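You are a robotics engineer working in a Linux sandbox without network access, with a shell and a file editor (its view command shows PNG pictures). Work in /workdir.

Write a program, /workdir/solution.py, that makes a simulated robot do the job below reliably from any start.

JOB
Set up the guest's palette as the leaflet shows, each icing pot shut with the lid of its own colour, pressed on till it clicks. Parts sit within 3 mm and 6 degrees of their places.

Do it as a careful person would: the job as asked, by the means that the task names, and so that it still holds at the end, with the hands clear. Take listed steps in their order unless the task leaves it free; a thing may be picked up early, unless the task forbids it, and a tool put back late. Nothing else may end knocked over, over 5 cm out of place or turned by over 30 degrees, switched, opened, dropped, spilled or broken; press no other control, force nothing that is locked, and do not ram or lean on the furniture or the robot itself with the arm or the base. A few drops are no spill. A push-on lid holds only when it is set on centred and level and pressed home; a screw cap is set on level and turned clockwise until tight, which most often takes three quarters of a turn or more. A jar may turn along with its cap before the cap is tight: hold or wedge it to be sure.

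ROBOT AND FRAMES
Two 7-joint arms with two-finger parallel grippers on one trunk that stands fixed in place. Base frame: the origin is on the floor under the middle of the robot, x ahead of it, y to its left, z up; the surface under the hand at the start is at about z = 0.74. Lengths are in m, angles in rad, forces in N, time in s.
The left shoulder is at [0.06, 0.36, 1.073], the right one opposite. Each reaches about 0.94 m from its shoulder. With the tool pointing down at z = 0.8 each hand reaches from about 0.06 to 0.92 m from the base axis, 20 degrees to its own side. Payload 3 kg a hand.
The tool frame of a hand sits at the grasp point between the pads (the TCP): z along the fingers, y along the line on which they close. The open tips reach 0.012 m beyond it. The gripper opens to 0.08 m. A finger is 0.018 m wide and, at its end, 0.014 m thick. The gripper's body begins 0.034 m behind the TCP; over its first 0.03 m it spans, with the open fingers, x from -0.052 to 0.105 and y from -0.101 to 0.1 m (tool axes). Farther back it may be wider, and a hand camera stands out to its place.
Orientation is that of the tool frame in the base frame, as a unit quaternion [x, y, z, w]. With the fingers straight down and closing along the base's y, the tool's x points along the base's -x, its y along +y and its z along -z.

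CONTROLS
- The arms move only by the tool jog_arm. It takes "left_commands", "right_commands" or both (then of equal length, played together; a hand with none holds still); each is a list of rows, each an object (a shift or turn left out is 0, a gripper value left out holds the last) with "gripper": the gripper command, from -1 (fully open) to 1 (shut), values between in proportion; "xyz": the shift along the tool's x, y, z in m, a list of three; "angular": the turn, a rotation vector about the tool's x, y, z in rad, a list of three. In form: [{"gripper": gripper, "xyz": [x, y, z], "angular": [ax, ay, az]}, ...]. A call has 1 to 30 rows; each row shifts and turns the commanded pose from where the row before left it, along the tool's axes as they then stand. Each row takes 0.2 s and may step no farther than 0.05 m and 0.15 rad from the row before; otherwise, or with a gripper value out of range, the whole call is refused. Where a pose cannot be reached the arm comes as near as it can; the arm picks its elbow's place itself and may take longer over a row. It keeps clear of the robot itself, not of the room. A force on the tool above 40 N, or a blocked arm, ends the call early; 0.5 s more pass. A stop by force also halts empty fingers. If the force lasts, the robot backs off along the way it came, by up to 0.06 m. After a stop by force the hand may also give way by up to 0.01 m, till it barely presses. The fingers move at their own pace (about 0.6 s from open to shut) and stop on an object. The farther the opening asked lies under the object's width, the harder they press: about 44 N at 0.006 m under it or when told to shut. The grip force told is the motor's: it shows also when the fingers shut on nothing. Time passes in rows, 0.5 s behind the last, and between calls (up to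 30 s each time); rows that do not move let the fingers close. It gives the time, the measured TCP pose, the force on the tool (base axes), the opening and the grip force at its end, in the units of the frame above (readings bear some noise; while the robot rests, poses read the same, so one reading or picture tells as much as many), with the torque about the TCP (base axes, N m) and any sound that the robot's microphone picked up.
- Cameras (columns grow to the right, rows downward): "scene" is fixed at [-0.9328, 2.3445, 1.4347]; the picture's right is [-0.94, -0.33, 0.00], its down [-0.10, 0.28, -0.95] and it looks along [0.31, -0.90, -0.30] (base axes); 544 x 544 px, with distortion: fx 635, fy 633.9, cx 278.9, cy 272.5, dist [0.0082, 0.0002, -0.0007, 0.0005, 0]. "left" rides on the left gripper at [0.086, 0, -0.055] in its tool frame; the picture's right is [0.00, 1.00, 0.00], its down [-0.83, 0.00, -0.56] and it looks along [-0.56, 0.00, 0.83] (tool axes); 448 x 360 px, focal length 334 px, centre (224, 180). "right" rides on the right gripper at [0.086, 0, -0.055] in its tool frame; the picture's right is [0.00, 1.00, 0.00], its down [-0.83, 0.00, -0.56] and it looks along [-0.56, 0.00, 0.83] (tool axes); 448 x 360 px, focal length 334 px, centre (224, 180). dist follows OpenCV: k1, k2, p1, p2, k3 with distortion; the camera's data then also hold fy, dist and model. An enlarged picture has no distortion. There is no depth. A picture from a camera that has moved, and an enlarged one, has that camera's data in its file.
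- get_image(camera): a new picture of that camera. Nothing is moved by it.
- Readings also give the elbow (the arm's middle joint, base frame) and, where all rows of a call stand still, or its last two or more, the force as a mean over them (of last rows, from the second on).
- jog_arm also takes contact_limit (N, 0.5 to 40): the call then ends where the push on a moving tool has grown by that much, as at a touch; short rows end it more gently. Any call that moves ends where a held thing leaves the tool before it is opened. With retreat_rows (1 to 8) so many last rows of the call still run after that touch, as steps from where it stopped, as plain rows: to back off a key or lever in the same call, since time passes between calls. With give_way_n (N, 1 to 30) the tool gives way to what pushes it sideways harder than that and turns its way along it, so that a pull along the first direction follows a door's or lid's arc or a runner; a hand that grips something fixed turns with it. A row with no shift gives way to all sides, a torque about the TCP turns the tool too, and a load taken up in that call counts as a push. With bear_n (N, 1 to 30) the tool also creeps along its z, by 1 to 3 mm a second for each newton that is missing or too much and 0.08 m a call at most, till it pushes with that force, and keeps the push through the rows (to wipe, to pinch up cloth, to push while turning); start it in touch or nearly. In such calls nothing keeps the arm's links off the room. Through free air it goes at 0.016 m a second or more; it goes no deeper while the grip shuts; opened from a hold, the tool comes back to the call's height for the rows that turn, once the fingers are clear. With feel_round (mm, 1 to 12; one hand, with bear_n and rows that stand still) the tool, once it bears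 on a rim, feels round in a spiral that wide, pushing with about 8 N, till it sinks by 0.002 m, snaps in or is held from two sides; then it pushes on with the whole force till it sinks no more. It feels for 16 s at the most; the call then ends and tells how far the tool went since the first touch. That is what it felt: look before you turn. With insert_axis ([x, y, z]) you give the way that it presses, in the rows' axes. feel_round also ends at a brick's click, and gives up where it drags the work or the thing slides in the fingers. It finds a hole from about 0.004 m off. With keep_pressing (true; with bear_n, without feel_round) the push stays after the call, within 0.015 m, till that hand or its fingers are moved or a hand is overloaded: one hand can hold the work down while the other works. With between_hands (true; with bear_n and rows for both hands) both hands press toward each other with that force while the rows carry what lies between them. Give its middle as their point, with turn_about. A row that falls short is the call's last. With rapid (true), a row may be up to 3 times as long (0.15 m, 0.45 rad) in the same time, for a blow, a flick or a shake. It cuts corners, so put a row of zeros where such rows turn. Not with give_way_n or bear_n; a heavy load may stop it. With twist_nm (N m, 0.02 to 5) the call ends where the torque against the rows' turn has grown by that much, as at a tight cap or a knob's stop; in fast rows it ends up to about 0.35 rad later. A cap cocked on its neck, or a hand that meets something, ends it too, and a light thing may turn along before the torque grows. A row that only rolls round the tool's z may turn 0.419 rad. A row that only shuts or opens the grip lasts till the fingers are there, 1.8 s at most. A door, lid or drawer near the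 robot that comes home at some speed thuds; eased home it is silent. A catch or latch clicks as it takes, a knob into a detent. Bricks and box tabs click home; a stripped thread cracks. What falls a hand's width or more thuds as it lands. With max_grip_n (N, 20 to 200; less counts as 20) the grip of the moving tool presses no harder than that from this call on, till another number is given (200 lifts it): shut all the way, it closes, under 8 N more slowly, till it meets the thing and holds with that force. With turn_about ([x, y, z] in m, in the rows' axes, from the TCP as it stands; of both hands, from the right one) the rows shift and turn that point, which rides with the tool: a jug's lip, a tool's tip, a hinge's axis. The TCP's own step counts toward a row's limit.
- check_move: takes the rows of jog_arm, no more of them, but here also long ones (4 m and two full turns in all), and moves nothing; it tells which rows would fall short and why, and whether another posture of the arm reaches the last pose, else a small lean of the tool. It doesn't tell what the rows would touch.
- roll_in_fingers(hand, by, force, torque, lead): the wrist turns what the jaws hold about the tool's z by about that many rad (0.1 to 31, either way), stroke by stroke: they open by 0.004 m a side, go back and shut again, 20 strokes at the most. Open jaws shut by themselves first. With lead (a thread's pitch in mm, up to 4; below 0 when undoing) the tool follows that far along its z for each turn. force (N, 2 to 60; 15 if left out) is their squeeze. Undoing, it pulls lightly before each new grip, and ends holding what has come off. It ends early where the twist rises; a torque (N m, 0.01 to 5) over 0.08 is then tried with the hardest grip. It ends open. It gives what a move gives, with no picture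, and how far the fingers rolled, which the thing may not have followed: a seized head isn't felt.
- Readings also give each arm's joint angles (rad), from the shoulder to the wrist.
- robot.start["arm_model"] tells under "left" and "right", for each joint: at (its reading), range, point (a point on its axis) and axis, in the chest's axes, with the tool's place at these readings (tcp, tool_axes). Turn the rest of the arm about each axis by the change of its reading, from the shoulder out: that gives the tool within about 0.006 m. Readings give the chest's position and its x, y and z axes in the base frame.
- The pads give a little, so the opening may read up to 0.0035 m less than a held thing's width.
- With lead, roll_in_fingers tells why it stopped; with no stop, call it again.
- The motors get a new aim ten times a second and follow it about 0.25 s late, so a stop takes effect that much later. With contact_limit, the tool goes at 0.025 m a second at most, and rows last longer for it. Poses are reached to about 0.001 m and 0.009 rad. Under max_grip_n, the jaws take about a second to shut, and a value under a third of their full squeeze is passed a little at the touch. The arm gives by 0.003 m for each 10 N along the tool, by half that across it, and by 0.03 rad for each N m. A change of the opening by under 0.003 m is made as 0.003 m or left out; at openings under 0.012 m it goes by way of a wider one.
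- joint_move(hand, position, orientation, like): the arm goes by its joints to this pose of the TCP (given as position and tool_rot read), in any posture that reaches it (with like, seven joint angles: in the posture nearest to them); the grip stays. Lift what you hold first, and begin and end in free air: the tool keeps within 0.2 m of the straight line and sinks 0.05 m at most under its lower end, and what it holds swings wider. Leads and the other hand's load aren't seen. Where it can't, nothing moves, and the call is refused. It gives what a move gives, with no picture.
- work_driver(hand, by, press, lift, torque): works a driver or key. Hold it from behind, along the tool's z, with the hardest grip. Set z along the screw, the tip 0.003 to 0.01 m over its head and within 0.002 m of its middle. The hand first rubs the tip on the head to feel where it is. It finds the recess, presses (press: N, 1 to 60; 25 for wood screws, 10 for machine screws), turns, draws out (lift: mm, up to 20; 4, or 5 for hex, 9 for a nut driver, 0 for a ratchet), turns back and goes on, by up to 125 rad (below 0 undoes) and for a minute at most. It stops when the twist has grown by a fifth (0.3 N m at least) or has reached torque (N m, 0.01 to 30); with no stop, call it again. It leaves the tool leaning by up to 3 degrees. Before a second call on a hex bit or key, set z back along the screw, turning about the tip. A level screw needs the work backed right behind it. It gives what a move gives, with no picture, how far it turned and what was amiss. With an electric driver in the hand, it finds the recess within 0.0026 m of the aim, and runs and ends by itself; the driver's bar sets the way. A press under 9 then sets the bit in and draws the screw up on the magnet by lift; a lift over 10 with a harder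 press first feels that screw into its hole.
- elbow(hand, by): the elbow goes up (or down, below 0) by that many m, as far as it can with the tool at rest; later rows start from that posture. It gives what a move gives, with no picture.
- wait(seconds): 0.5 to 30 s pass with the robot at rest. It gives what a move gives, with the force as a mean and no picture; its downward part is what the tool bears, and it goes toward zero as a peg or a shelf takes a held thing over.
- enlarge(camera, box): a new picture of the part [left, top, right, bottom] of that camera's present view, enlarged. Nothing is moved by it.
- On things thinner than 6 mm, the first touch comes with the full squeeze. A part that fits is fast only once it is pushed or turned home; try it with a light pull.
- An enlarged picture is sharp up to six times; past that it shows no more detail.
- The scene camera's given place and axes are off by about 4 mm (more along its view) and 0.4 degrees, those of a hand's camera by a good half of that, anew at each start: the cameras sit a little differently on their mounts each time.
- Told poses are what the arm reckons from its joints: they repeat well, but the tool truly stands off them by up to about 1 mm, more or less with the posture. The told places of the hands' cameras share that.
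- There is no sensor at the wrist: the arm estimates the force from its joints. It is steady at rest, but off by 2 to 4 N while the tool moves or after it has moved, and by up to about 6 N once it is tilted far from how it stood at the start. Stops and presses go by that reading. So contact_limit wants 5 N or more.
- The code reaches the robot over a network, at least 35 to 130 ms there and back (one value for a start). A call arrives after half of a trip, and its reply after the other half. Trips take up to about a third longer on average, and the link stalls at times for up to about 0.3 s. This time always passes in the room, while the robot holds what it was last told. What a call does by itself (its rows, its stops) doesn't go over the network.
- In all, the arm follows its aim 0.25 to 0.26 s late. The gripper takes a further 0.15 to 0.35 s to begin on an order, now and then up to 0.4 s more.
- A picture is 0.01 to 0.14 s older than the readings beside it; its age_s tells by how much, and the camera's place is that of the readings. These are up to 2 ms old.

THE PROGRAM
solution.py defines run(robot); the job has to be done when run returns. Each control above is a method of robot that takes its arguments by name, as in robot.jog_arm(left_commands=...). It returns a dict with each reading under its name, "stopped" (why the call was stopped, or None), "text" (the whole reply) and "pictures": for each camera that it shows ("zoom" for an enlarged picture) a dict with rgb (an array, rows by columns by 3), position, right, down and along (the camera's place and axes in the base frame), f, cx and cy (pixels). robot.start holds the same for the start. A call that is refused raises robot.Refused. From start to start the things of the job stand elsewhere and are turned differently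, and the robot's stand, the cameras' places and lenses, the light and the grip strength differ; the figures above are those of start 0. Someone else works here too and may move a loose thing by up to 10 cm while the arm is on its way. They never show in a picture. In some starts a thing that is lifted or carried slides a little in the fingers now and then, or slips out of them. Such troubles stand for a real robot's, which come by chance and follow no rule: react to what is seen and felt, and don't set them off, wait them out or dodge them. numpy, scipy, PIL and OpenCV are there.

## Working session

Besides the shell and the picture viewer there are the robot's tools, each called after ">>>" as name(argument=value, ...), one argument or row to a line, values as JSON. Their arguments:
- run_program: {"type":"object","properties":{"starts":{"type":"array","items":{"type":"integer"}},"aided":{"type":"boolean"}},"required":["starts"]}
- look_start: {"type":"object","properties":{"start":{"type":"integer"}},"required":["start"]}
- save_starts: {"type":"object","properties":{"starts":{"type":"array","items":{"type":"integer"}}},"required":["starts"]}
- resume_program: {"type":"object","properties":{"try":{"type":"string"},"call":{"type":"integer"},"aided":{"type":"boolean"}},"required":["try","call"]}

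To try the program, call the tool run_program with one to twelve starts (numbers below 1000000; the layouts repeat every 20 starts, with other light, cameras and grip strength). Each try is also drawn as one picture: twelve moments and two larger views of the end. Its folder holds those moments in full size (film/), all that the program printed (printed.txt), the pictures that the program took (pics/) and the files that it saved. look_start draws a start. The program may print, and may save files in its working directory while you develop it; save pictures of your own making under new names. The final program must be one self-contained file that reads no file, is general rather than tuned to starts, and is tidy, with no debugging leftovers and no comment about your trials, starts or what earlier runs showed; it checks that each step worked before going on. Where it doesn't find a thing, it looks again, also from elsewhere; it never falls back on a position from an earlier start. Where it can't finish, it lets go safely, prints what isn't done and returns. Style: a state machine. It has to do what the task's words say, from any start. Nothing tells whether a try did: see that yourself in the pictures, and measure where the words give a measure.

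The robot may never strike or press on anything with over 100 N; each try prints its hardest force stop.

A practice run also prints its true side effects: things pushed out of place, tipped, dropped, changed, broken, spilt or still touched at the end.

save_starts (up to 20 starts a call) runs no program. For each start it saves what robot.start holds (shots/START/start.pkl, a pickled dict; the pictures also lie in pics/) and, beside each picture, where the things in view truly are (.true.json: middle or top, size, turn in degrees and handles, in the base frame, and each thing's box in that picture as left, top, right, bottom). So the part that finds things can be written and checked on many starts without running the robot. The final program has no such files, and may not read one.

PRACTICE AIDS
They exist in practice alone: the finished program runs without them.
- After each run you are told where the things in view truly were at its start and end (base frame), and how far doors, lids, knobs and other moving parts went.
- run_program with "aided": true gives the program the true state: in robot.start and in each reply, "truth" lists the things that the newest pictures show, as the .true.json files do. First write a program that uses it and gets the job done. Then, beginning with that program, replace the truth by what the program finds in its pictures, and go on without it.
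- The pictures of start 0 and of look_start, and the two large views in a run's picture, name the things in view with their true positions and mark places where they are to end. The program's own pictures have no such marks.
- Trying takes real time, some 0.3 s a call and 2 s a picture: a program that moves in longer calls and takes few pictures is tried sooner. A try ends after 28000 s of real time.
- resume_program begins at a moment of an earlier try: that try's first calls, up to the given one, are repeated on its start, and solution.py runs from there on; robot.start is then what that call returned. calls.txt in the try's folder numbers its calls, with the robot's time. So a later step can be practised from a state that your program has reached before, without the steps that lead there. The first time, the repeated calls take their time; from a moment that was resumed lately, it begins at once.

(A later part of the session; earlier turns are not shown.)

View /workdir/v/a.png

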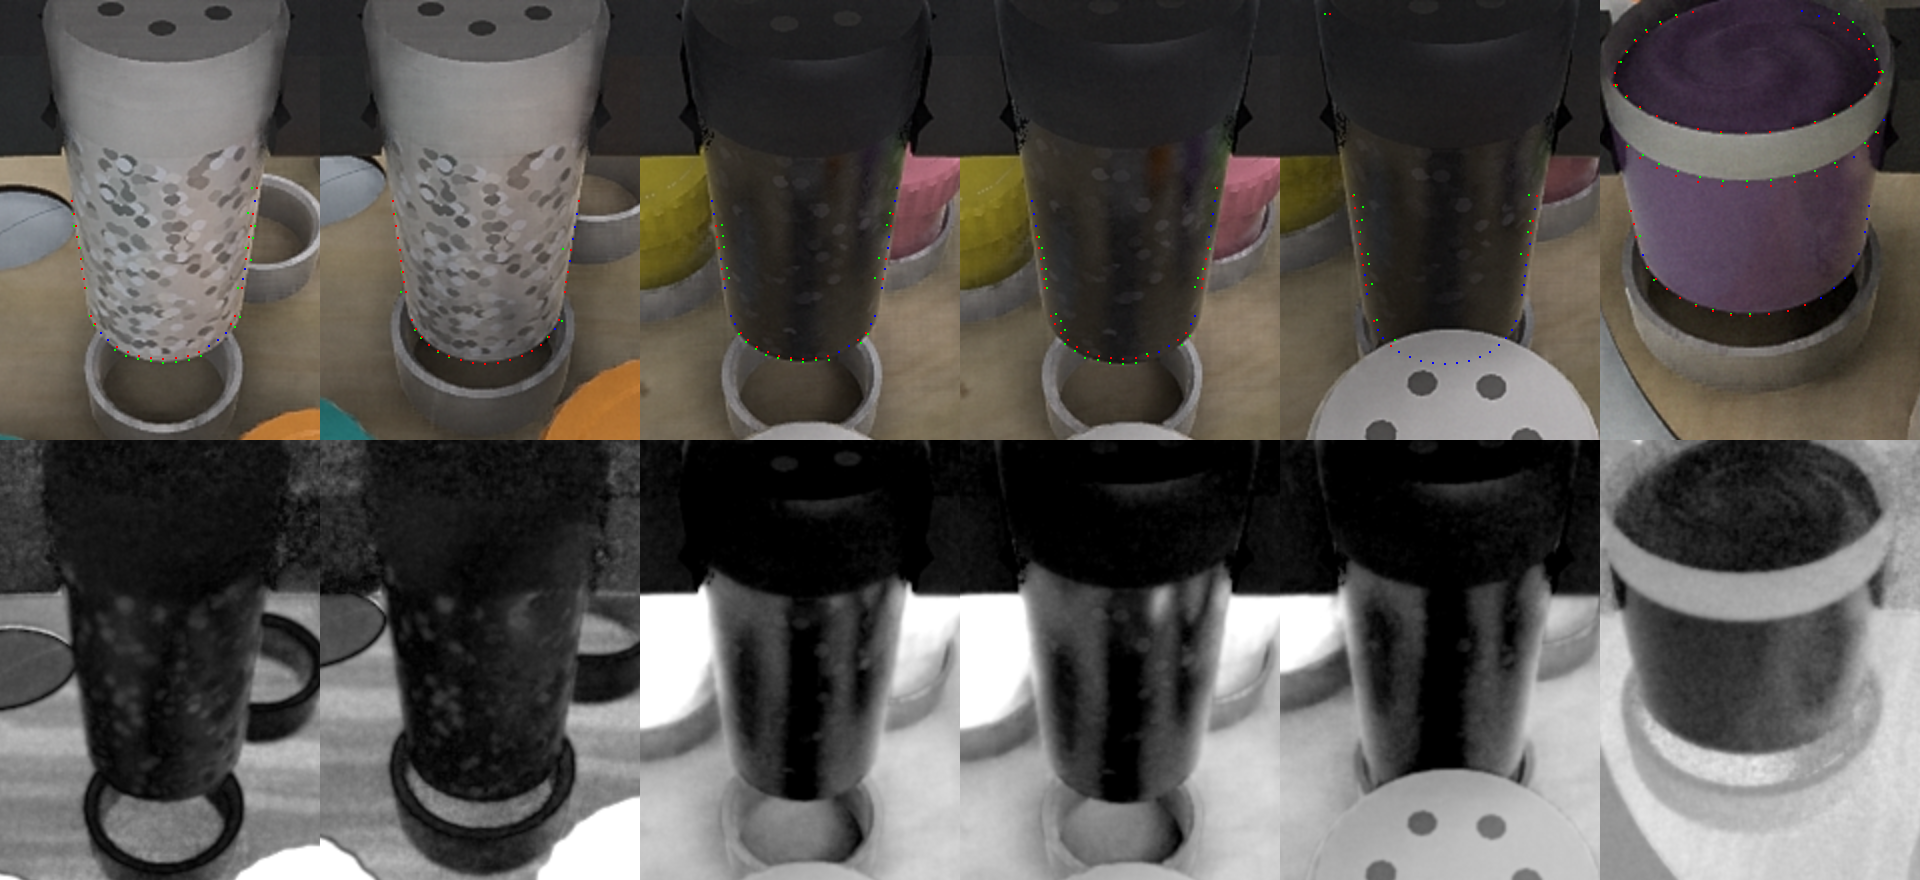

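```bash
cd /workdir && wc -l src/*.py && cat src/a_head.py src/b_vision.py
```

```text
  116 src/a_head.py
  370 src/b_vision.py
  123 src/c_find.py
   39 src/d_stereo.py
   92 src/e_scene.py
  256 src/f_hand.py
  360 src/g_job.py
 1356 total
"""Sets up the guest's palette: icing pots, their lids, the shakers and the brushes.

The hand cameras find every thing by fitting its known shape to the edges in the
pictures. A state machine then takes the parts one by one in the leaflet's order.
Lengths are in m, angles in rad and forces in N, unless a name says otherwise.
"""
import collections
import enum
import itertools

import cv2
import numpy as np
from scipy import ndimage
from scipy.interpolate import CubicSpline
from scipy.spatial import cKDTree
from scipy.spatial.transform import Rotation

MM = 0.001
TABLE = 0.74
BOARD = 3.5 * MM                    # thickness of the palette
UP = np.array([0.0, 0.0, 1.0])

# The leaflet: its steps in their order, and the wells in the palette's frame (mm).
STEPS = (
    [("pot", colour) for colour in ("green", "pink", "yellow", "teal", "orange", "purple")]
    + [("lid", colour) for colour in ("teal", "orange", "purple", "green", "pink", "yellow")]
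    + [("shaker", "white"), ("shaker", "black"), ("brush", "red"), ("brush", "blue")]
)
WELLS = {   # colour: x, y, outer radius, height of the rim over the table
    "yellow": (26.6, 80.7, 23.3, 14.7), "pink": (86.0, 58.5, 23.3, 14.7), "green": (120.8, 8.5, 23.3, 14.7),
    "purple": (98.1, -48.0, 23.3, 14.7), "orange": (43.1, -77.5, 23.3, 14.7), "teal": (-20.4, -82.4, 23.3, 14.7),
    "black": (39.9, 17.8, 18.5, 17.4), "white": (14.0, -29.2, 18.5, 17.4),
    "red": (-116.8, -32.7, 11.8, 33.8), "blue": (-77.7, -62.6, 10.2, 33.8),
}
OUTLINE = (
    (151.6, 10.0), (145.3, 39.7), (124.1, 71.6), (82.4, 98.5), (30.0, 111.3), (-20.0, 112.9), (-62.3, 103.5),
    (-93.6, 86.3), (-106.8, 57.4), (-98.7, 31.8), (-89.5, 16.4), (-85.2, 3.8), (-89.4, -6.9), (-102.5, -9.2),
    (-120.1, -6.0), (-138.6, -5.6), (-148.4, -11.3), (-150.8, -22.5), (-144.0, -47.6), (-120.0, -77.0),
    (-75.7, -102.7), (-20.1, -113.0), (37.9, -107.5), (95.1, -84.8), (129.1, -55.3), (146.2, -22.3),
)
THUMB_HOLE = (
    (-12.0, 31.0), (-17.9, 18.4), (-35.0, 11.5), (-51.7, 16.3), (-57.5, 28.0), (-50.5, 40.9), (-34.0, 46.8),
    (-18.6, 42.7),
)

# Hue (degrees) and chroma in CIE Lab, white-balanced and scaled to one lightness.
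TINTS = {
    "pink": (10, 38), "orange": (65, 60), "yellow": (95, 61), "green": (126, 49), "teal": (193, 33),
    "purple": (320, 44), "red": (28, 72), "blue": (281, 56), "wood": (79, 19.5),
}
ICINGS = ("green", "pink", "yellow", "teal", "orange", "purple")


# ---------------------------------------------------------------- geometry

def turn(vector):
    return Rotation.from_rotvec(vector).as_matrix()


def turn_z(angle):
    return turn([0.0, 0.0, angle])


def turn_vector(matrix):
    return Rotation.from_matrix(matrix).as_rotvec()


def length(vectors):
    return np.linalg.norm(vectors, axis=-1)


def unit(vectors):
    return vectors / (length(vectors)[..., None] + 1e-12)


def wrap(angle):
    return (angle + np.pi) % (2 * np.pi) - np.pi


def grid(*axes):
    """All combinations of the values given for each axis, one to a row."""
    return np.stack(np.meshgrid(*axes, indexing="ij"), -1).reshape(-1, len(axes))


class Pose:
    """A rigid placement: position p and axes R."""

    def __init__(self, p=(0.0, 0.0, 0.0), R=np.eye(3)):
        self.p, self.R = np.array(p, float), np.array(R, float)

    def __matmul__(self, other):
        return Pose(self.p + self.R @ other.p, self.R @ other.R)

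    def inverse(self):
        return Pose(-self.R.T @ self.p, self.R.T)

    def apply(self, points):
        return np.asarray(points) @ self.R.T + self.p

    def shifted(self, shift):
        return Pose(self.p + shift, self.R)

    def nudged(self, change, pivot):
        """Turned about the pivot by change[3:], then shifted by change[:3]."""
        R = turn(change[3:])
        return Pose(pivot + R @ (self.p - pivot) + change[:3], R @ self.R)

    @property
    def yaw(self):
        return np.arctan2(self.R[1, 0], self.R[0, 0])

    @property
    def lean(self):
        return np.arccos(np.clip(self.R[2, 2], -1.0, 1.0))


# ---------------------------------------------------------------- shapes
# A shape lists the edges that show from an eye, in its own frame, as tuples of:
# points, their tangents, directions that lead out of the material, the material.

NEAR, FAR = 1, -1


def rim(eye, centre, radius, height, half, material, sign=1, count=40):
    """The near or far half of a level circle (0: all of it); sign -1 if the material lies outside."""
    angle = np.linspace(0, 2 * np.pi, count, endpoint=False)
    radial = np.c_[np.cos(angle), np.sin(angle), np.zeros(count)]
    points = np.r_[centre, height] + radius * radial
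    keep = half * np.sum(radial * (eye - points), 1) >= 0
    return points[keep], np.cross(UP, radial[keep]), sign * radial[keep], material


def flanks(eye, centre, low, high, material, sign=1):
    """Both silhouette lines of a cone between low and high, each a (radius, height)."""
    toward = eye[:2] - centre
    share = np.linspace(0.1, 0.9, max(2, int((high[1] - low[1]) / (3 * MM))))[:, None]
    radius, height = ((1 - share) * low + share * np.array(high)).T
    slope = (high[0] - low[0]) / (high[1] - low[1])
    cosine = (low[0] + slope * (eye[2] - low[1])) / (length(toward) + 1e-9)
    if abs(cosine) > 0.9:
        return np.zeros((0, 3)), np.zeros((0, 3)), np.zeros((0, 3)), material
    angle = np.arctan2(toward[1], toward[0]) + np.repeat([1, -1], len(share)) * np.arccos(cosine)
    radial = np.c_[np.cos(angle), np.sin(angle), np.zeros(len(angle))]
    points = np.r_[centre, 0.0] + np.tile(radius, 2)[:, None] * radial + np.tile(height, 2)[:, None] * UP
    return points, UP + slope * radial, sign * radial, material


def closed_curve(knots_mm, spacing):
    """Points and tangents of the smooth level curve through the knots."""
    knots = np.array(knots_mm + knots_mm[:1]) * MM
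    run = np.r_[0, np.cumsum(length(np.diff(knots, axis=0)))]
    spline = CubicSpline(run, np.c_[knots, np.full(len(knots), BOARD)], bc_type="periodic")
    at = np.arange(0, run[-1], spacing)
    return spline(at), unit(spline(at, 1))


class Thing:
    """Something on the table. Its origin is under its middle; if held, its pose is in the tool frame."""

    kind = colour = None
    radius = height = 0.0
    width = grip_at = squeeze = 0.0     # how it is gripped: the opening, the height on it and the force
    edges_at = ()       # rims: (radius, height, half, sign), in mm
    sides_at = ()       # flanks: ((radius, height), (radius, height)), in mm

    def __init__(self, colour=None, pose=None):
        self.colour, self.pose = colour, pose
        self.holder, self.seated = None, False

    def __str__(self):
        return f"{self.colour} {self.kind}"

    def edges(self, eye):
        middle = np.zeros(2)
        return ([rim(eye, middle, r * MM, z * MM, half, self.colour, sign) for r, z, half, sign in self.edges_at]
                + [flanks(eye, middle, *np.array(side) * MM, self.colour) for side in self.sides_at])

    def columns(self):
        """Upright cylinders (x, y, radius, bottom, top) that stand in for the thing."""
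        pose = self.holder.pose @ self.pose if self.holder else self.pose
        if pose.lean < 0.2:
            x, y, _ = pose.apply(UP * self.height / 2)
            return [(x, y, self.radius, pose.p[2], pose.p[2] + self.height)]
        middles = pose.apply(np.linspace(0.15, 0.85, 8)[:, None] * UP * self.height)
        return [(x, y, self.radius, z - self.radius, z + self.radius) for x, y, z in middles]


class Pot(Thing):
    kind, radius, height = "pot", 20 * MM, 34 * MM
    width, grip_at, squeeze = 39.3 * MM, 29 * MM, 25
    edges_at = ((18.6, 34, NEAR, 1), (18.5, 30.5, FAR, 1), (20, 27, NEAR, -1), (19.5, 0.5, NEAR, 1))
    sides_at = (((19.8, 2), (19.8, 20)),)

    def edges(self, eye):
        """Seen from steeply above, the glossy wall mirrors the table, and only the icing shows its colour."""
        return super().edges(eye)[:None if length(eye[:2]) > 0.55 * eye[2] else 2]


class Lid(Thing):
    kind, radius, height = "lid", 23 * MM, 11 * MM
    width, grip_at, squeeze = 45.6 * MM, 6.3 * MM, 40
    edges_at = ((23, 0, NEAR, 1), (22.5, 11, FAR, 1))
    sides_at = (((23, 0), (23, 10)),)


class Shaker(Thing):
    kind, radius, height = "shaker", 15.5 * MM, 60 * MM
    width, grip_at, squeeze = 30.4 * MM, 52 * MM, 25
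    edges_at = ((14.7, 0.5, NEAR, 1), (14.7, 60, FAR, 1))
    sides_at = (((15, 2), (15, 46)), ((15.5, 48), (15.5, 59)))


class Brush(Thing):
    kind = "brush"
    sunk = 29 * MM      # how deep it stands in the block or its socket

    def edges(self, eye):
        edges = super().edges(eye)
        if self.holder:
            return edges
        edges.append(rim(eye, np.zeros(2), self.sides_at[0][0][0] * MM, self.sunk, NEAR, self.colour))
        return [(*[column[edge[0][:, 2] >= self.sunk] for column in edge[:3]], edge[3]) for edge in edges]


class FlatBrush(Brush):
    """Its blade lies along its x."""

    radius, height = 10 * MM, 125 * MM
    width, grip_at, squeeze = 8.2 * MM, 98 * MM, 30
    edges_at = ((5, 0, NEAR, 1),)
    sides_at = (((7.3, 4), (7.3, 66)),)

    def edges(self, eye):
        *ferrule, colour = rim(eye, np.zeros(2), 7.3 * MM, 81 * MM, NEAR, self.colour, -1)
        return super().edges(eye) + [(*[column * [1, 0.55, 1] for column in ferrule], colour)] * bool(self.holder)


class RoundBrush(Brush):
    radius, height = 6 * MM, 138 * MM
    width, grip_at, squeeze = 7.7 * MM, 109 * MM, 30
    edges_at = ((4, 0, NEAR, 1), (4.1, 98, NEAR, -1))
    sides_at = (((5.9, 4), (5.9, 72)), ((5.9, 72), (4.1, 98)))


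class Palette(Thing):
    kind, radius = "palette", 150 * MM
    border = [np.vstack(pair) for pair in zip(closed_curve(OUTLINE, 7 * MM), closed_curve(THUMB_HOLE, 7 * MM))]

    def __init__(self):
        super().__init__("wooden")
        self.filled = set()

    def edges(self, eye):
        points, tangents = self.border
        outward = np.cross(tangents, UP)
        clean = np.sum(outward * (eye - points), 1) < 0
        edges = [(points[clean], tangents[clean], outward[clean], "wood")]
        for colour, well in WELLS.items():
            x, y, outer, top = np.array(well) * MM
            middle = np.array([x, y])
            edges.append(rim(eye, middle, outer, BOARD, NEAR, "wood", -1, 28))
            edges.append(flanks(eye, middle, (outer, BOARD), (outer, top), "wood", -1))
            if colour not in self.filled:
                edges.append(rim(eye, middle, outer, top, FAR, "wood", -1, 28))
        return edges

    def well(self, colour):
        """The middle of a well's floor, with the palette's axes."""
        return self.pose @ Pose([WELLS[colour][0] * MM, WELLS[colour][1] * MM, BOARD])

    def columns(self):
        return [(*self.well(colour).p[:2], well[2] * MM, TABLE, TABLE + well[3] * MM)
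                for colour, well in WELLS.items()]

    def gap(self, points):
        """How far the points lie outside the palette's outline, seen from above."""
        outline = np.array(OUTLINE, np.float32)
        local = self.pose.inverse().apply(np.atleast_2d(points))[:, :2] / MM
        return np.array([-cv2.pointPolygonTest(outline, (float(x), float(y)), True) * MM for x, y in local])


def make_part(kind, colour):
    brush = FlatBrush if colour == "red" else RoundBrush
    return {"pot": Pot, "lid": Lid, "shaker": Shaker, "brush": brush}[kind](colour)


# ---------------------------------------------------------------- pictures

def camera_pose(picture):
    axes = np.array([picture["right"], picture["down"], picture["along"]], float).T
    return Pose(picture["position"], Rotation.from_matrix(axes).as_matrix())


def sample(image, pixels):
    return ndimage.map_coordinates(image, [pixels[..., 1], pixels[..., 0]], order=1, mode="nearest")


def white_of(rgb):
    """The colour of the bright, nearly grey things in a picture."""
    pixels = rgb[::4, ::4].reshape(-1, 3) + 1.0
    value = pixels.mean(1)
    grey = (pixels.min(1) > 0.8 * pixels.max(1)) & (value > 0.6 * np.percentile(value, 90))
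    return np.median(pixels[grey], 0) if grey.sum() > 100 else np.full(3, np.percentile(value, 80))


class View:
    """A picture of a hand camera, with the state of the hand that took it."""

    def __init__(self, picture, hand, white=None):
        self.hand, self.opening = hand, hand.opening
        self.tool = camera_pose(picture) @ hand.told_mount.inverse()
        self.f, self.middle = picture["f"], np.array([picture["cx"], picture["cy"]]) - 0.5
        self.rgb = np.asarray(picture["rgb"])
        self.size = np.array(self.rgb.shape[1::-1])
        self.white = white_of(self.rgb) if white is None else white
        balanced = np.clip(self.rgb / self.white * 0.75, 0, 1).astype(np.float32)
        lab = cv2.cvtColor(cv2.GaussianBlur(balanced, (0, 0), 0.6), cv2.COLOR_RGB2Lab)
        self.light = lab[..., 0]
        self.tint = (lab[..., 1] + 1j * lab[..., 2]) * 86 / (np.maximum(self.light, 15) + 16)
        self.maps = {}

    @property
    def camera(self):
        return self.tool @ self.hand.mount

    def unlike(self, material):
        """How unlike the material each pixel looks: about 0 on it and 1 on something else."""
        if material not in self.maps:
            if material == "black":
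                self.maps[material] = np.log(self.light + 10) - np.log(28) + np.abs(self.tint) / 40
            elif material == "white":
                self.maps[material] = np.abs(self.tint - 3j) / 15
            else:
                hue, chroma = TINTS[material]
                ratio = self.tint * np.exp(-1j * np.radians(hue)) / chroma
                excess = ratio.real - 1
                self.maps[material] = np.hypot(np.where(excess > 0, 0.5, 1) * excess, 1.6 * ratio.imag)
        return self.maps[material]

    def pixels(self, in_camera):
        return self.middle + self.f * in_camera[..., :2] / np.maximum(in_camera[..., 2:], 0.01)

    def project(self, points):
        return self.pixels(self.camera.inverse().apply(points))

    def on_level(self, pixels, z):
        """Where the rays through the pixels meet the level z."""
        camera, flat = self.camera, (np.asarray(pixels, float) - self.middle) / self.f
        rays = np.concatenate([flat, np.ones_like(flat[..., :1])], -1) @ camera.R.T
        return camera.p + rays * (z - camera.p[2]) / np.minimum(rays[..., 2:], -0.05)

    def from_above(self, image, corner, cell, shape, z):
        """The image laid on the level z, as a map whose rows go along x, and where it is seen."""
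        points = grid(*[corner[i] + cell * np.arange(shape[i]) for i in (0, 1)], [z])
        pixels = self.project(points).astype(np.float32).reshape(*shape, 2)
        laid = cv2.remap(image.astype(np.float32), pixels[..., 0], pixels[..., 1], cv2.INTER_LINEAR)
        return laid, self.shows(points).reshape(shape)

    def shows(self, points, columns=()):
        """Which points are in the picture, and hidden neither by the fingers nor by the columns."""
        pixels = self.project(points)
        seen = np.all((pixels > 2) & (pixels < self.size - 3), 1)
        eye, local = self.hand.mount.p, self.tool.inverse().apply(points)
        for x in (11 * MM, -11 * MM):
            share = (x - eye[0]) / np.minimum(local[:, 0] - eye[0], -1e-6)
            _, y, z = (eye + share[:, None] * (local - eye)).T
            beside = np.abs(y) - self.opening / 2
            seen &= ~((share < 1) & (z < 14 * MM) & (beside > -1.5 * MM) & (beside < 22 * MM - 0.4 * z))
        rays = self.camera.p - points
        for x, y, radius, bottom, top in columns:
            ends = np.clip((np.array([bottom, top]) - points[:, 2:]) / np.maximum(rays[:, 2:], 1e-6), 0, 1)
            offset = np.array([x, y]) - points[:, :2]
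            nearest = np.sum(offset * rays[:, :2], 1) / (np.sum(rays[:, :2] ** 2, 1) + 1e-12)
            nearest = np.clip(nearest, ends[:, 0], ends[:, 1])
            seen &= (ends[:, 0] == ends[:, 1]) | (length(offset - nearest[:, None] * rays[:, :2]) > radius)
        return seen


# ---------------------------------------------------------------- fitting shapes to pictures

class Outline:
    """The edges of a thing that one view should show."""

    def __init__(self, thing, pose, view, columns):
        self.view = view
        self.tool = Pose() if thing.holder else view.tool       # in the frame of the thing's pose
        in_camera = (self.tool @ view.hand.mount).inverse() @ pose
        edges = thing.edges(in_camera.inverse().p)
        self.material = edges[0][3]
        points, tangents, outward = (np.vstack([edge[i] for edge in edges]) for i in range(3))
        placed = view.camera @ in_camera
        seen = view.shows(placed.apply(points + outward * MM), columns) & view.shows(placed.apply(points), columns)
        self.points, tangents, outward = points[seen], tangents[seen], outward[seen]
        self.at = view.pixels(in_camera.apply(self.points))
        along = view.pixels(in_camera.apply(self.points + tangents * MM)) - self.at
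        out = view.pixels(in_camera.apply(self.points + outward * MM)) - self.at
        self.normals = unit(np.c_[along[:, 1], -along[:, 0]])
        self.normals *= np.sign(np.sum(self.normals * out, 1))[:, None]
        self.scale = view.f / max(np.median(in_camera.apply(self.points)[:, 2]), 0.05) if seen.any() else 0.0

    def contrast(self, pixels, step):
        """How clearly the material ends at each of the pixels, from 0 to 1."""
        image = self.view.unlike(self.material)
        inner, outer = (sample(image, pixels + side * step * self.normals) for side in (-1, 1))
        return np.clip((outer - inner) / 0.5, 0, 1) * np.clip(2 - inner / 0.4, 0, 1)

    def find(self, window):
        """The nearest good edge along each normal: its pixel, and whether there is one."""
        reach = window * self.scale + 1.5
        steps = np.arange(-reach - 3, reach + 3.01, 0.5)
        profile = sample(self.view.unlike(self.material), self.at[:, None] + self.normals[:, None] * steps[:, None])
        rise = ndimage.gaussian_filter1d(profile, 2.0, axis=1, order=1)
        merit = np.minimum(rise, 0.1 + 0.2 * rise) * np.clip(2.2 - np.roll(profile, 5, 1) / 0.4, 0, 1)
        peak = (rise >= np.roll(rise, 1, 1)) & (rise > np.roll(rise, -1, 1)) & (np.abs(steps) <= reach)
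        merit = merit * peak * np.exp(-0.5 * (steps / reach) ** 2)
        row, best = np.arange(len(rise)), np.clip(merit.argmax(1), 1, len(steps) - 2)
        before, top, after = (rise[row, best + i] for i in (-1, 0, 1))
        offset = steps[best] + 0.25 * (before - after) / np.minimum(before - 2 * top + after, -1e-9)
        found = merit[row, best] > 0.02
        return self.at + self.normals * np.where(found, offset, 0)[:, None], found


def outlines(thing, pose, views, columns):
    return [line for line in (Outline(thing, pose, view, columns) for view in views) if len(line.points) >= 8]


def pivot_of(thing, pose):
    return np.zeros(3) if thing.holder else pose.p


def search(thing, pose, views, changes, step, columns=()):
    """The best of the poses that differ from the given one by one of the changes, which lie a step apart."""
    pivot, scores = pivot_of(thing, pose), np.zeros(len(changes))
    for line in outlines(thing, pose, views, columns):
        points = np.einsum("kij,nj->kni", turn(changes[:, 3:]), pose.apply(line.points) - pivot)
        points = (line.tool @ line.view.hand.mount).inverse().apply(points + pivot + changes[:, None, :3])
        scores += line.contrast(line.view.pixels(points), max(1.5, 0.7 * step * line.scale)).sum(1)
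    return pose.nudged(changes[np.argmax(scores - 1e-3 * length(changes))], pivot)


def fit(thing, pose, views, spread, windows, columns=(), mount_spread=None):
    """Refines a pose, which may change by about the spread, with edges looked for in shrinking windows.

    With a mount_spread, the mount of the camera that took the views is refined along with it.
    """
    start, pivot = pose, pivot_of(thing, pose)
    hand = views[0].hand
    mount, calibrating = hand.mount, mount_spread is not None
    spread = np.r_[spread, mount_spread] if calibrating else np.array(spread)
    change, free = np.zeros(len(spread)), np.flatnonzero(spread)

    def misses(change, measured):
        moved, errors = start.nudged(change[:6], pivot), []
        for line, pixels, found in measured:
            on_tool = mount.nudged(change[6:], mount.p) if calibrating else line.view.hand.mount
            at = line.view.pixels(((line.tool @ on_tool).inverse() @ moved).apply(line.points))
            errors.append(np.sum((at - pixels) * line.normals, 1)[found] / (0.5 + 0.15 * MM * line.scale))
        return np.concatenate(errors)

    for window in windows:
        measured = [(line, *line.find(window)) for line in outlines(thing, pose, views, columns)]
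        if sum(found.sum() for _, _, found in measured) < 6:
            break
        for _ in range(3):
            errors = misses(change, measured)
            slopes = np.array([misses(change + 1e-5 * np.eye(len(change))[i], measured) - errors for i in free]).T
            slopes *= 1e5
            weights = 1 / (1 + (errors / max(0.7 * window / MM, 0.7)) ** 2) ** 2
            change[free] -= np.linalg.solve(slopes.T @ (slopes * weights[:, None]) + np.diag(spread[free] ** -2.0),
                                            slopes.T @ (weights * errors) + change[free] / spread[free] ** 2)
        pose = start.nudged(change[:6], pivot)
        if calibrating:
            hand.mount = mount.nudged(change[6:], mount.p)
    return pose


def support(thing, pose, views, columns=(), slack=0.8 * MM):
    """The share of a thing's edges that the views show where the pose puts them, and how many were tried."""
    hits = [np.zeros(0, bool)]
    for line in outlines(thing, pose, views, columns):
        pixels, found = line.find(slack)
        hits.append(found & (length(pixels - line.at) < slack * line.scale + 0.7))
    hits = np.concatenate(hits)
    return hits.sum() / max(len(hits), 1), len(hits)
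```

```bash
cd /workdir && cat src/c_find.py src/d_stereo.py src/e_scene.py
```

```text
# ---------------------------------------------------------------- finding things

WORK_CORNER, WORK_SIZE = np.array([0.15, -0.8]), np.array([0.95, 1.5])     # the part of the table that is searched
FLAT_SPREAD = (0.02, 0.02, 0, 0, 0, 0)


def shifts(reach, step):
    """Level shifts up to the reach, as changes of a pose."""
    steps = np.arange(-reach, reach + step / 2, step)
    return grid(steps, steps, [0], [0], [0], [0])


def spot_palette(palette, views, columns=()):
    """Looks for the palette's outline all over the table, at every turn; gives its pose or None."""
    cell, half = 4 * MM, 45
    shape = tuple((WORK_SIZE / cell).astype(int))
    votes, counts = np.zeros(shape, np.float32), np.zeros(shape, np.float32)
    for view in views:
        wood, seen = view.from_above(view.unlike("wood") < 0.45, WORK_CORNER, cell, shape, TABLE + BOARD)
        votes += (2 * wood - 1) * seen
        counts += seen
    votes /= np.maximum(counts, 1)
    best = (-np.inf, None)
    for yaw in np.radians(np.arange(0, 360, 4)):
        def drawn(knots):
            corners = (np.array(knots) * MM @ turn_z(yaw)[:2, :2].T / cell + half)[:, ::-1]
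            return cv2.fillPoly(np.zeros((2 * half + 1,) * 2, np.float32), [np.rint(corners).astype(np.int32)], 1)
        board = drawn(OUTLINE) - drawn(THUMB_HOLE)
        scores = cv2.filter2D(votes, -1, 2 * board - cv2.dilate(board, np.ones((11, 11))))
        if scores.max() > best[0]:
            place = WORK_CORNER + cell * np.array(np.unravel_index(scores.argmax(), shape))
            best = (scores.max(), Pose([*place, TABLE], turn_z(yaw)))
    steps = np.arange(-8, 9, 2) * MM
    pose = search(palette, best[1], views, grid(steps, steps, [0], [0], [0], np.arange(-4, 5) * 0.02), 3 * MM, columns)
    pose = fit(palette, pose, views, (0.02, 0.02, 0, 0, 0, 0.1), (5 * MM, 3 * MM), columns)
    share, count = support(palette, pose, views, columns, 3 * MM)
    return pose if share > 0.55 and count > 100 else None


def blob_places(part, view, z):
    """Where patches of the part's colour and about its size would stand."""
    mask = cv2.morphologyEx((view.unlike(part.colour) < 0.42).astype(np.uint8), cv2.MORPH_OPEN, np.ones((3, 3)))
    _, _, boxes, middles = cv2.connectedComponentsWithStats(mask)
    level = z + {"pot": 26 * MM, "lid": 8 * MM, "brush": 58 * MM}[part.kind]
    places = view.on_level(middles[1:], level)
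    areas = boxes[1:, cv2.CC_STAT_AREA] * (length(places - view.camera.p) / view.f / MM) ** 2
    least, most = (60, 1600) if part.kind == "brush" else (500, 5000)
    inside = np.all((places[:, :2] > WORK_CORNER) & (places[:, :2] < WORK_CORNER + WORK_SIZE), 1)
    return [place[:2] for place in places[(areas > least) & (areas < most) & inside]]


def hole_pattern(angle):
    """A shaker's top at a cell a mm: six dark holes, with zero mean and unit length."""
    cells = grid(np.arange(-12, 13), np.arange(-12, 13)) @ [1, 1j]
    holes = 8 * np.exp(1j * (angle + np.arange(6) * np.pi / 3))
    pattern = -np.exp(-np.abs(cells[:, None] - holes) ** 2 / 4).sum(1)
    disc = np.abs(cells) < 12.3
    return unit((pattern - pattern[disc].mean()) * disc).reshape(25, 25).astype(np.float32)


def cap_likeness(shaker, view, corner, shape, z):
    """How much each mm of a level map looks like the middle of the shaker's cap, up to 1."""
    light, seen = view.from_above(view.light, corner, MM, shape, z + shaker.height)
    disc = (hole_pattern(0) != 0).astype(np.float32)
    mean = cv2.filter2D(light, -1, disc / disc.sum())
    energy = cv2.filter2D(light ** 2, -1, disc) - disc.sum() * mean ** 2
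    sign, plausible = (1, mean > 45) if shaker.colour == "white" else (-1, mean < 40)
    match = np.max([cv2.filter2D(light, -1, sign * hole_pattern(a)) for a in np.radians(np.arange(0, 60, 10))], 0)
    whole = cv2.erode(seen.astype(np.uint8), disc.astype(np.uint8)) > 0
    return match / np.sqrt(np.maximum(energy, 0) + disc.sum()) * plausible * whole


def cap_places(shaker, view, z):
    corners = view.on_level(grid([0, view.size[0]], [0, view.size[1]]), z + shaker.height)[:, :2]
    low = np.maximum(corners.min(0), WORK_CORNER)
    shape = tuple(((np.minimum(corners.max(0), WORK_CORNER + WORK_SIZE) - low) / MM).astype(int))
    if min(shape) < 30:
        return []
    likeness = cap_likeness(shaker, view, low, shape, z)
    return list(low + MM * np.argwhere((likeness > 0.6) & (likeness == ndimage.maximum_filter(likeness, 21))))


def check_cap(shaker, place, z, views, columns, reach):
    half = int(reach / MM) + 14
    corner, places, scores = np.array(place) - half * MM, [], []
    for view in views:
        top = np.r_[place, z + shaker.height] + grid([-0.01, 0.01], [-0.01, 0.01], [0])
        if view.shows(top, columns).all():
            likeness = cap_likeness(shaker, view, corner, (2 * half + 1,) * 2, z)[13:-13, 13:-13]
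            scores.append(likeness.max())
            if likeness.max() > 0.55:
                peak = np.maximum(likeness - 0.8 * likeness.max(), 0)
                places.append(corner + MM * (np.array(ndimage.center_of_mass(peak)) + 13))
    if not places:
        return None, 0.0
    place = np.median(places, 0)
    agreeing = np.sum(length(np.array(places) - place) < 3 * MM)
    return (Pose([*place, z]), agreeing) if agreeing >= 0.6 * len(scores) else (None, 0.0)


def check_standing(part, place, z, views, columns, reach):
    """Fits the part upright on the level z, within reach of the place; gives its pose or None, and the evidence."""
    if part.kind == "shaker":
        return check_cap(part, place, z, views, columns, reach)
    pose = search(part, Pose([*place, z]), views, shifts(reach, 2 * MM), 2 * MM, columns)
    lean = 0.02 if part.kind == "brush" else 0
    pose = fit(part, pose, views, (0.02, 0.02, 0, lean, lean, 0), (2.5 * MM, 1.5 * MM, MM), columns)
    share, count = support(part, pose, views, columns)
    return (pose, share * count) if share > 0.6 and count >= 25 else (None, 0.0)


def spot_standing(part, z, views, columns):
    """Looks for the part in all that the views show; gives its best pose or None."""
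    places = []
    for view in views:
        for place in (cap_places(part, view, z) if part.kind == "shaker" else blob_places(part, view, z)):
            if all(length(place - known) > 8 * MM for known in places):
                places.append(place)
    reach = {"shaker": 4 * MM, "brush": 20 * MM}.get(part.kind, 12 * MM)
    checked = [check_standing(part, place, z, views, columns, reach) for place in places]
    return max(checked, key=lambda result: result[1], default=(None, 0.0))[0]


def raised_points(views):
    """Points above the table that the first view and all the others, taken close by, agree on."""
    def box(image):
        return cv2.blur(image, (7, 7))

    def standard(image):
        mean = box(image)
        return mean, np.sqrt(np.maximum(box(image * image) - mean * mean, 0))

    def usable(view):
        pixels = grid(np.arange(0, view.size[1], 4), np.arange(0, view.size[0], 4))[:, ::-1]
        ahead = view.camera.apply(np.c_[(pixels - view.middle) / view.f, np.ones(len(pixels))] * 0.3)
        free = view.shows(ahead).reshape(-1, len(range(0, view.size[0], 4))).astype(np.uint8)
        return cv2.resize(cv2.erode(free, np.ones((3, 3))), tuple(view.size), interpolation=cv2.INTER_NEAREST)

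    first, size = views[0], tuple(views[0].size)
    mean, contrast = standard(first.light)
    corners = (grid([0.3, 0.7], [0.3, 0.7]) * first.size).astype(np.float32)
    drop = first.camera.p[2] - TABLE
    levels = first.camera.p[2] - 1 / np.linspace(1 / (drop + 0.85), 1 / (drop - 0.29), 150)
    scores = np.ones((len(levels), *first.light.shape), np.float32)
    for other in views[1:]:
        free = usable(other)
        for score, z in zip(scores, levels):
            warp = cv2.getPerspectiveTransform(other.project(first.on_level(corners, z)).astype(np.float32), corners)
            light = cv2.warpPerspective(other.light, warp, size)
            its_mean, its_contrast = standard(light)
            match = (box(light * first.light) - mean * its_mean) / (contrast * its_contrast + 0.5)
            np.minimum(score, match * cv2.warpPerspective(free, warp, size, flags=cv2.INTER_NEAREST), out=score)
    best, top = scores.argmax(0), scores.max(0)
    scores[np.abs(np.arange(len(levels))[:, None, None] - best) <= 3] = -1
    good = (top > 0.85) & (1 - scores.max(0) > 2 * (1 - top)) & (contrast > 2) & (usable(first) > 0)
    good &= (levels[best] > TABLE + 15 * MM) & (best < len(levels) - 1)
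    patches = np.where(good, best + 1, 0).astype(np.int16)
    cv2.filterSpeckles(patches, 0, 25, 1)
    rows, cols = np.nonzero(patches)
    return first.on_level(np.c_[cols, rows], levels[best[rows, cols], None])


# ---------------------------------------------------------------- what is known of the table

class Scene:
    """The palette, the parts, the brush block, and whatever else stands up from the table."""

    LID_HOME = 25.8 * MM        # the height of a shut lid's lower edge on its pot
    BLOCK_FLOOR, BLOCK_TOP, BLOCK_PITCH = 4 * MM, 33 * MM, 52 * MM

    def __init__(self):
        self.palette = Palette()
        self.parts = {step: make_part(*step) for step in STEPS}
        self.block = []
        self.clutter = cKDTree(np.zeros((0, 3)))

    def seat(self, part):
        """Where the part is to end."""
        return self.palette.well(part.colour).shifted(UP * self.LID_HOME * (part.kind == "lid"))

    def seat_top(self, part):
        """The height at which the part's foot enters its seat."""
        return TABLE + (BOARD + Pot.height if part.kind == "lid" else WELLS[part.colour][3] * MM)

    def floor(self, part):
        """The level on which the part stands before it is taken."""
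        return TABLE + self.BLOCK_FLOOR * (part.kind == "brush")

    def set_palette(self, pose):
        """Moves the palette along with all that sits in it."""
        self.palette.pose = pose
        for part in self.parts.values():
            if part.seated:
                part.pose = self.seat(part)

    def set_seated(self, part, seated):
        part.seated = seated
        self.palette.filled = {each.colour for each in self.parts.values() if each.seated}
        self.set_palette(self.palette.pose)

    def note_block(self):
        """Places the block under the brushes; the flat one's blade lies along their line."""
        flat, round_ = self.parts["brush", "red"], self.parts["brush", "blue"]
        standing = [brush for brush in (flat, round_) if brush.pose and not brush.holder and not brush.seated
                    and brush.pose.lean < 0.2]
        holes = [brush.pose.apply(UP * brush.sunk)[:2] for brush in standing]
        if len(holes) == 2:
            across = holes[0] - holes[1]
            if abs(length(across) - self.BLOCK_PITCH) < 6 * MM:
                yaw = np.arctan2(across[1], across[0])
                flat.pose = flat.pose @ Pose(R=turn_z(yaw - flat.pose.yaw))
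            self.block = [(*hole, 38 * MM, TABLE, TABLE + self.BLOCK_TOP) for hole in holes]
        elif holes and all(length(holes[0] - column[:2]) > 10 * MM for column in self.block):
            self.block = [(*holes[0], 38 * MM + self.BLOCK_PITCH, TABLE, TABLE + self.BLOCK_TOP)]

    def part_columns(self, *but):
        return [column for part in self.parts.values() if part.pose and part not in but for column in part.columns()]

    def columns(self, *but):
        return self.part_columns(*but) + self.palette.columns() + self.block

    def occluders(self, thing):
        """What may hide the edges of the thing."""
        return self.part_columns(thing) if thing.kind in ("palette", "brush") else self.columns(thing)

    def set_clutter(self, points):
        """Keeps, as solid down to the table, the clumps of points that belong to no known thing."""
        cell = 8 * MM
        points = points[np.all((points[:, :2] > WORK_CORNER) & (points[:, :2] < WORK_CORNER + WORK_SIZE), 1)]
        points = points[gap_to_columns(points, self.columns()) > 14 * MM]
        cells = np.rint((points - [*WORK_CORNER, TABLE]) / cell).astype(int)
        filled = np.zeros(cells.max(0, initial=0) + 1, bool)
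        filled[tuple(cells.T)] = True
        clumps, count = ndimage.label(ndimage.binary_dilation(filled, iterations=2))
        real = [label for label in range(1, count + 1)
                if np.sum(filled & (clumps == label)) >= 25 and (clumps[..., :8] == label).any()]
        solid = np.maximum.accumulate((filled & np.isin(clumps, real))[..., ::-1], 2)[..., ::-1]
        self.clutter = cKDTree(np.argwhere(solid) * cell + [*WORK_CORNER, TABLE])

    def gap(self, points, *but):
        """How far each point is from the nearest obstacle, up to 5 cm."""
        clutter = self.clutter.query(points, distance_upper_bound=54 * MM)[0] - 4 * MM
        return np.minimum(np.minimum(clutter, gap_to_columns(points, self.columns(*but))), 50 * MM)


def gap_to_columns(points, columns):
    gaps = np.full(points.shape[:-1], np.inf)
    for x, y, radius, _, top in columns:
        side, above = np.hypot(points[..., 0] - x, points[..., 1] - y) - radius, points[..., 2] - top
        outside = np.hypot(np.maximum(side, 0), np.maximum(above, 0))
        gaps = np.minimum(gaps, np.where(outside > 0, outside, np.maximum(side, above)))
    return gaps
```

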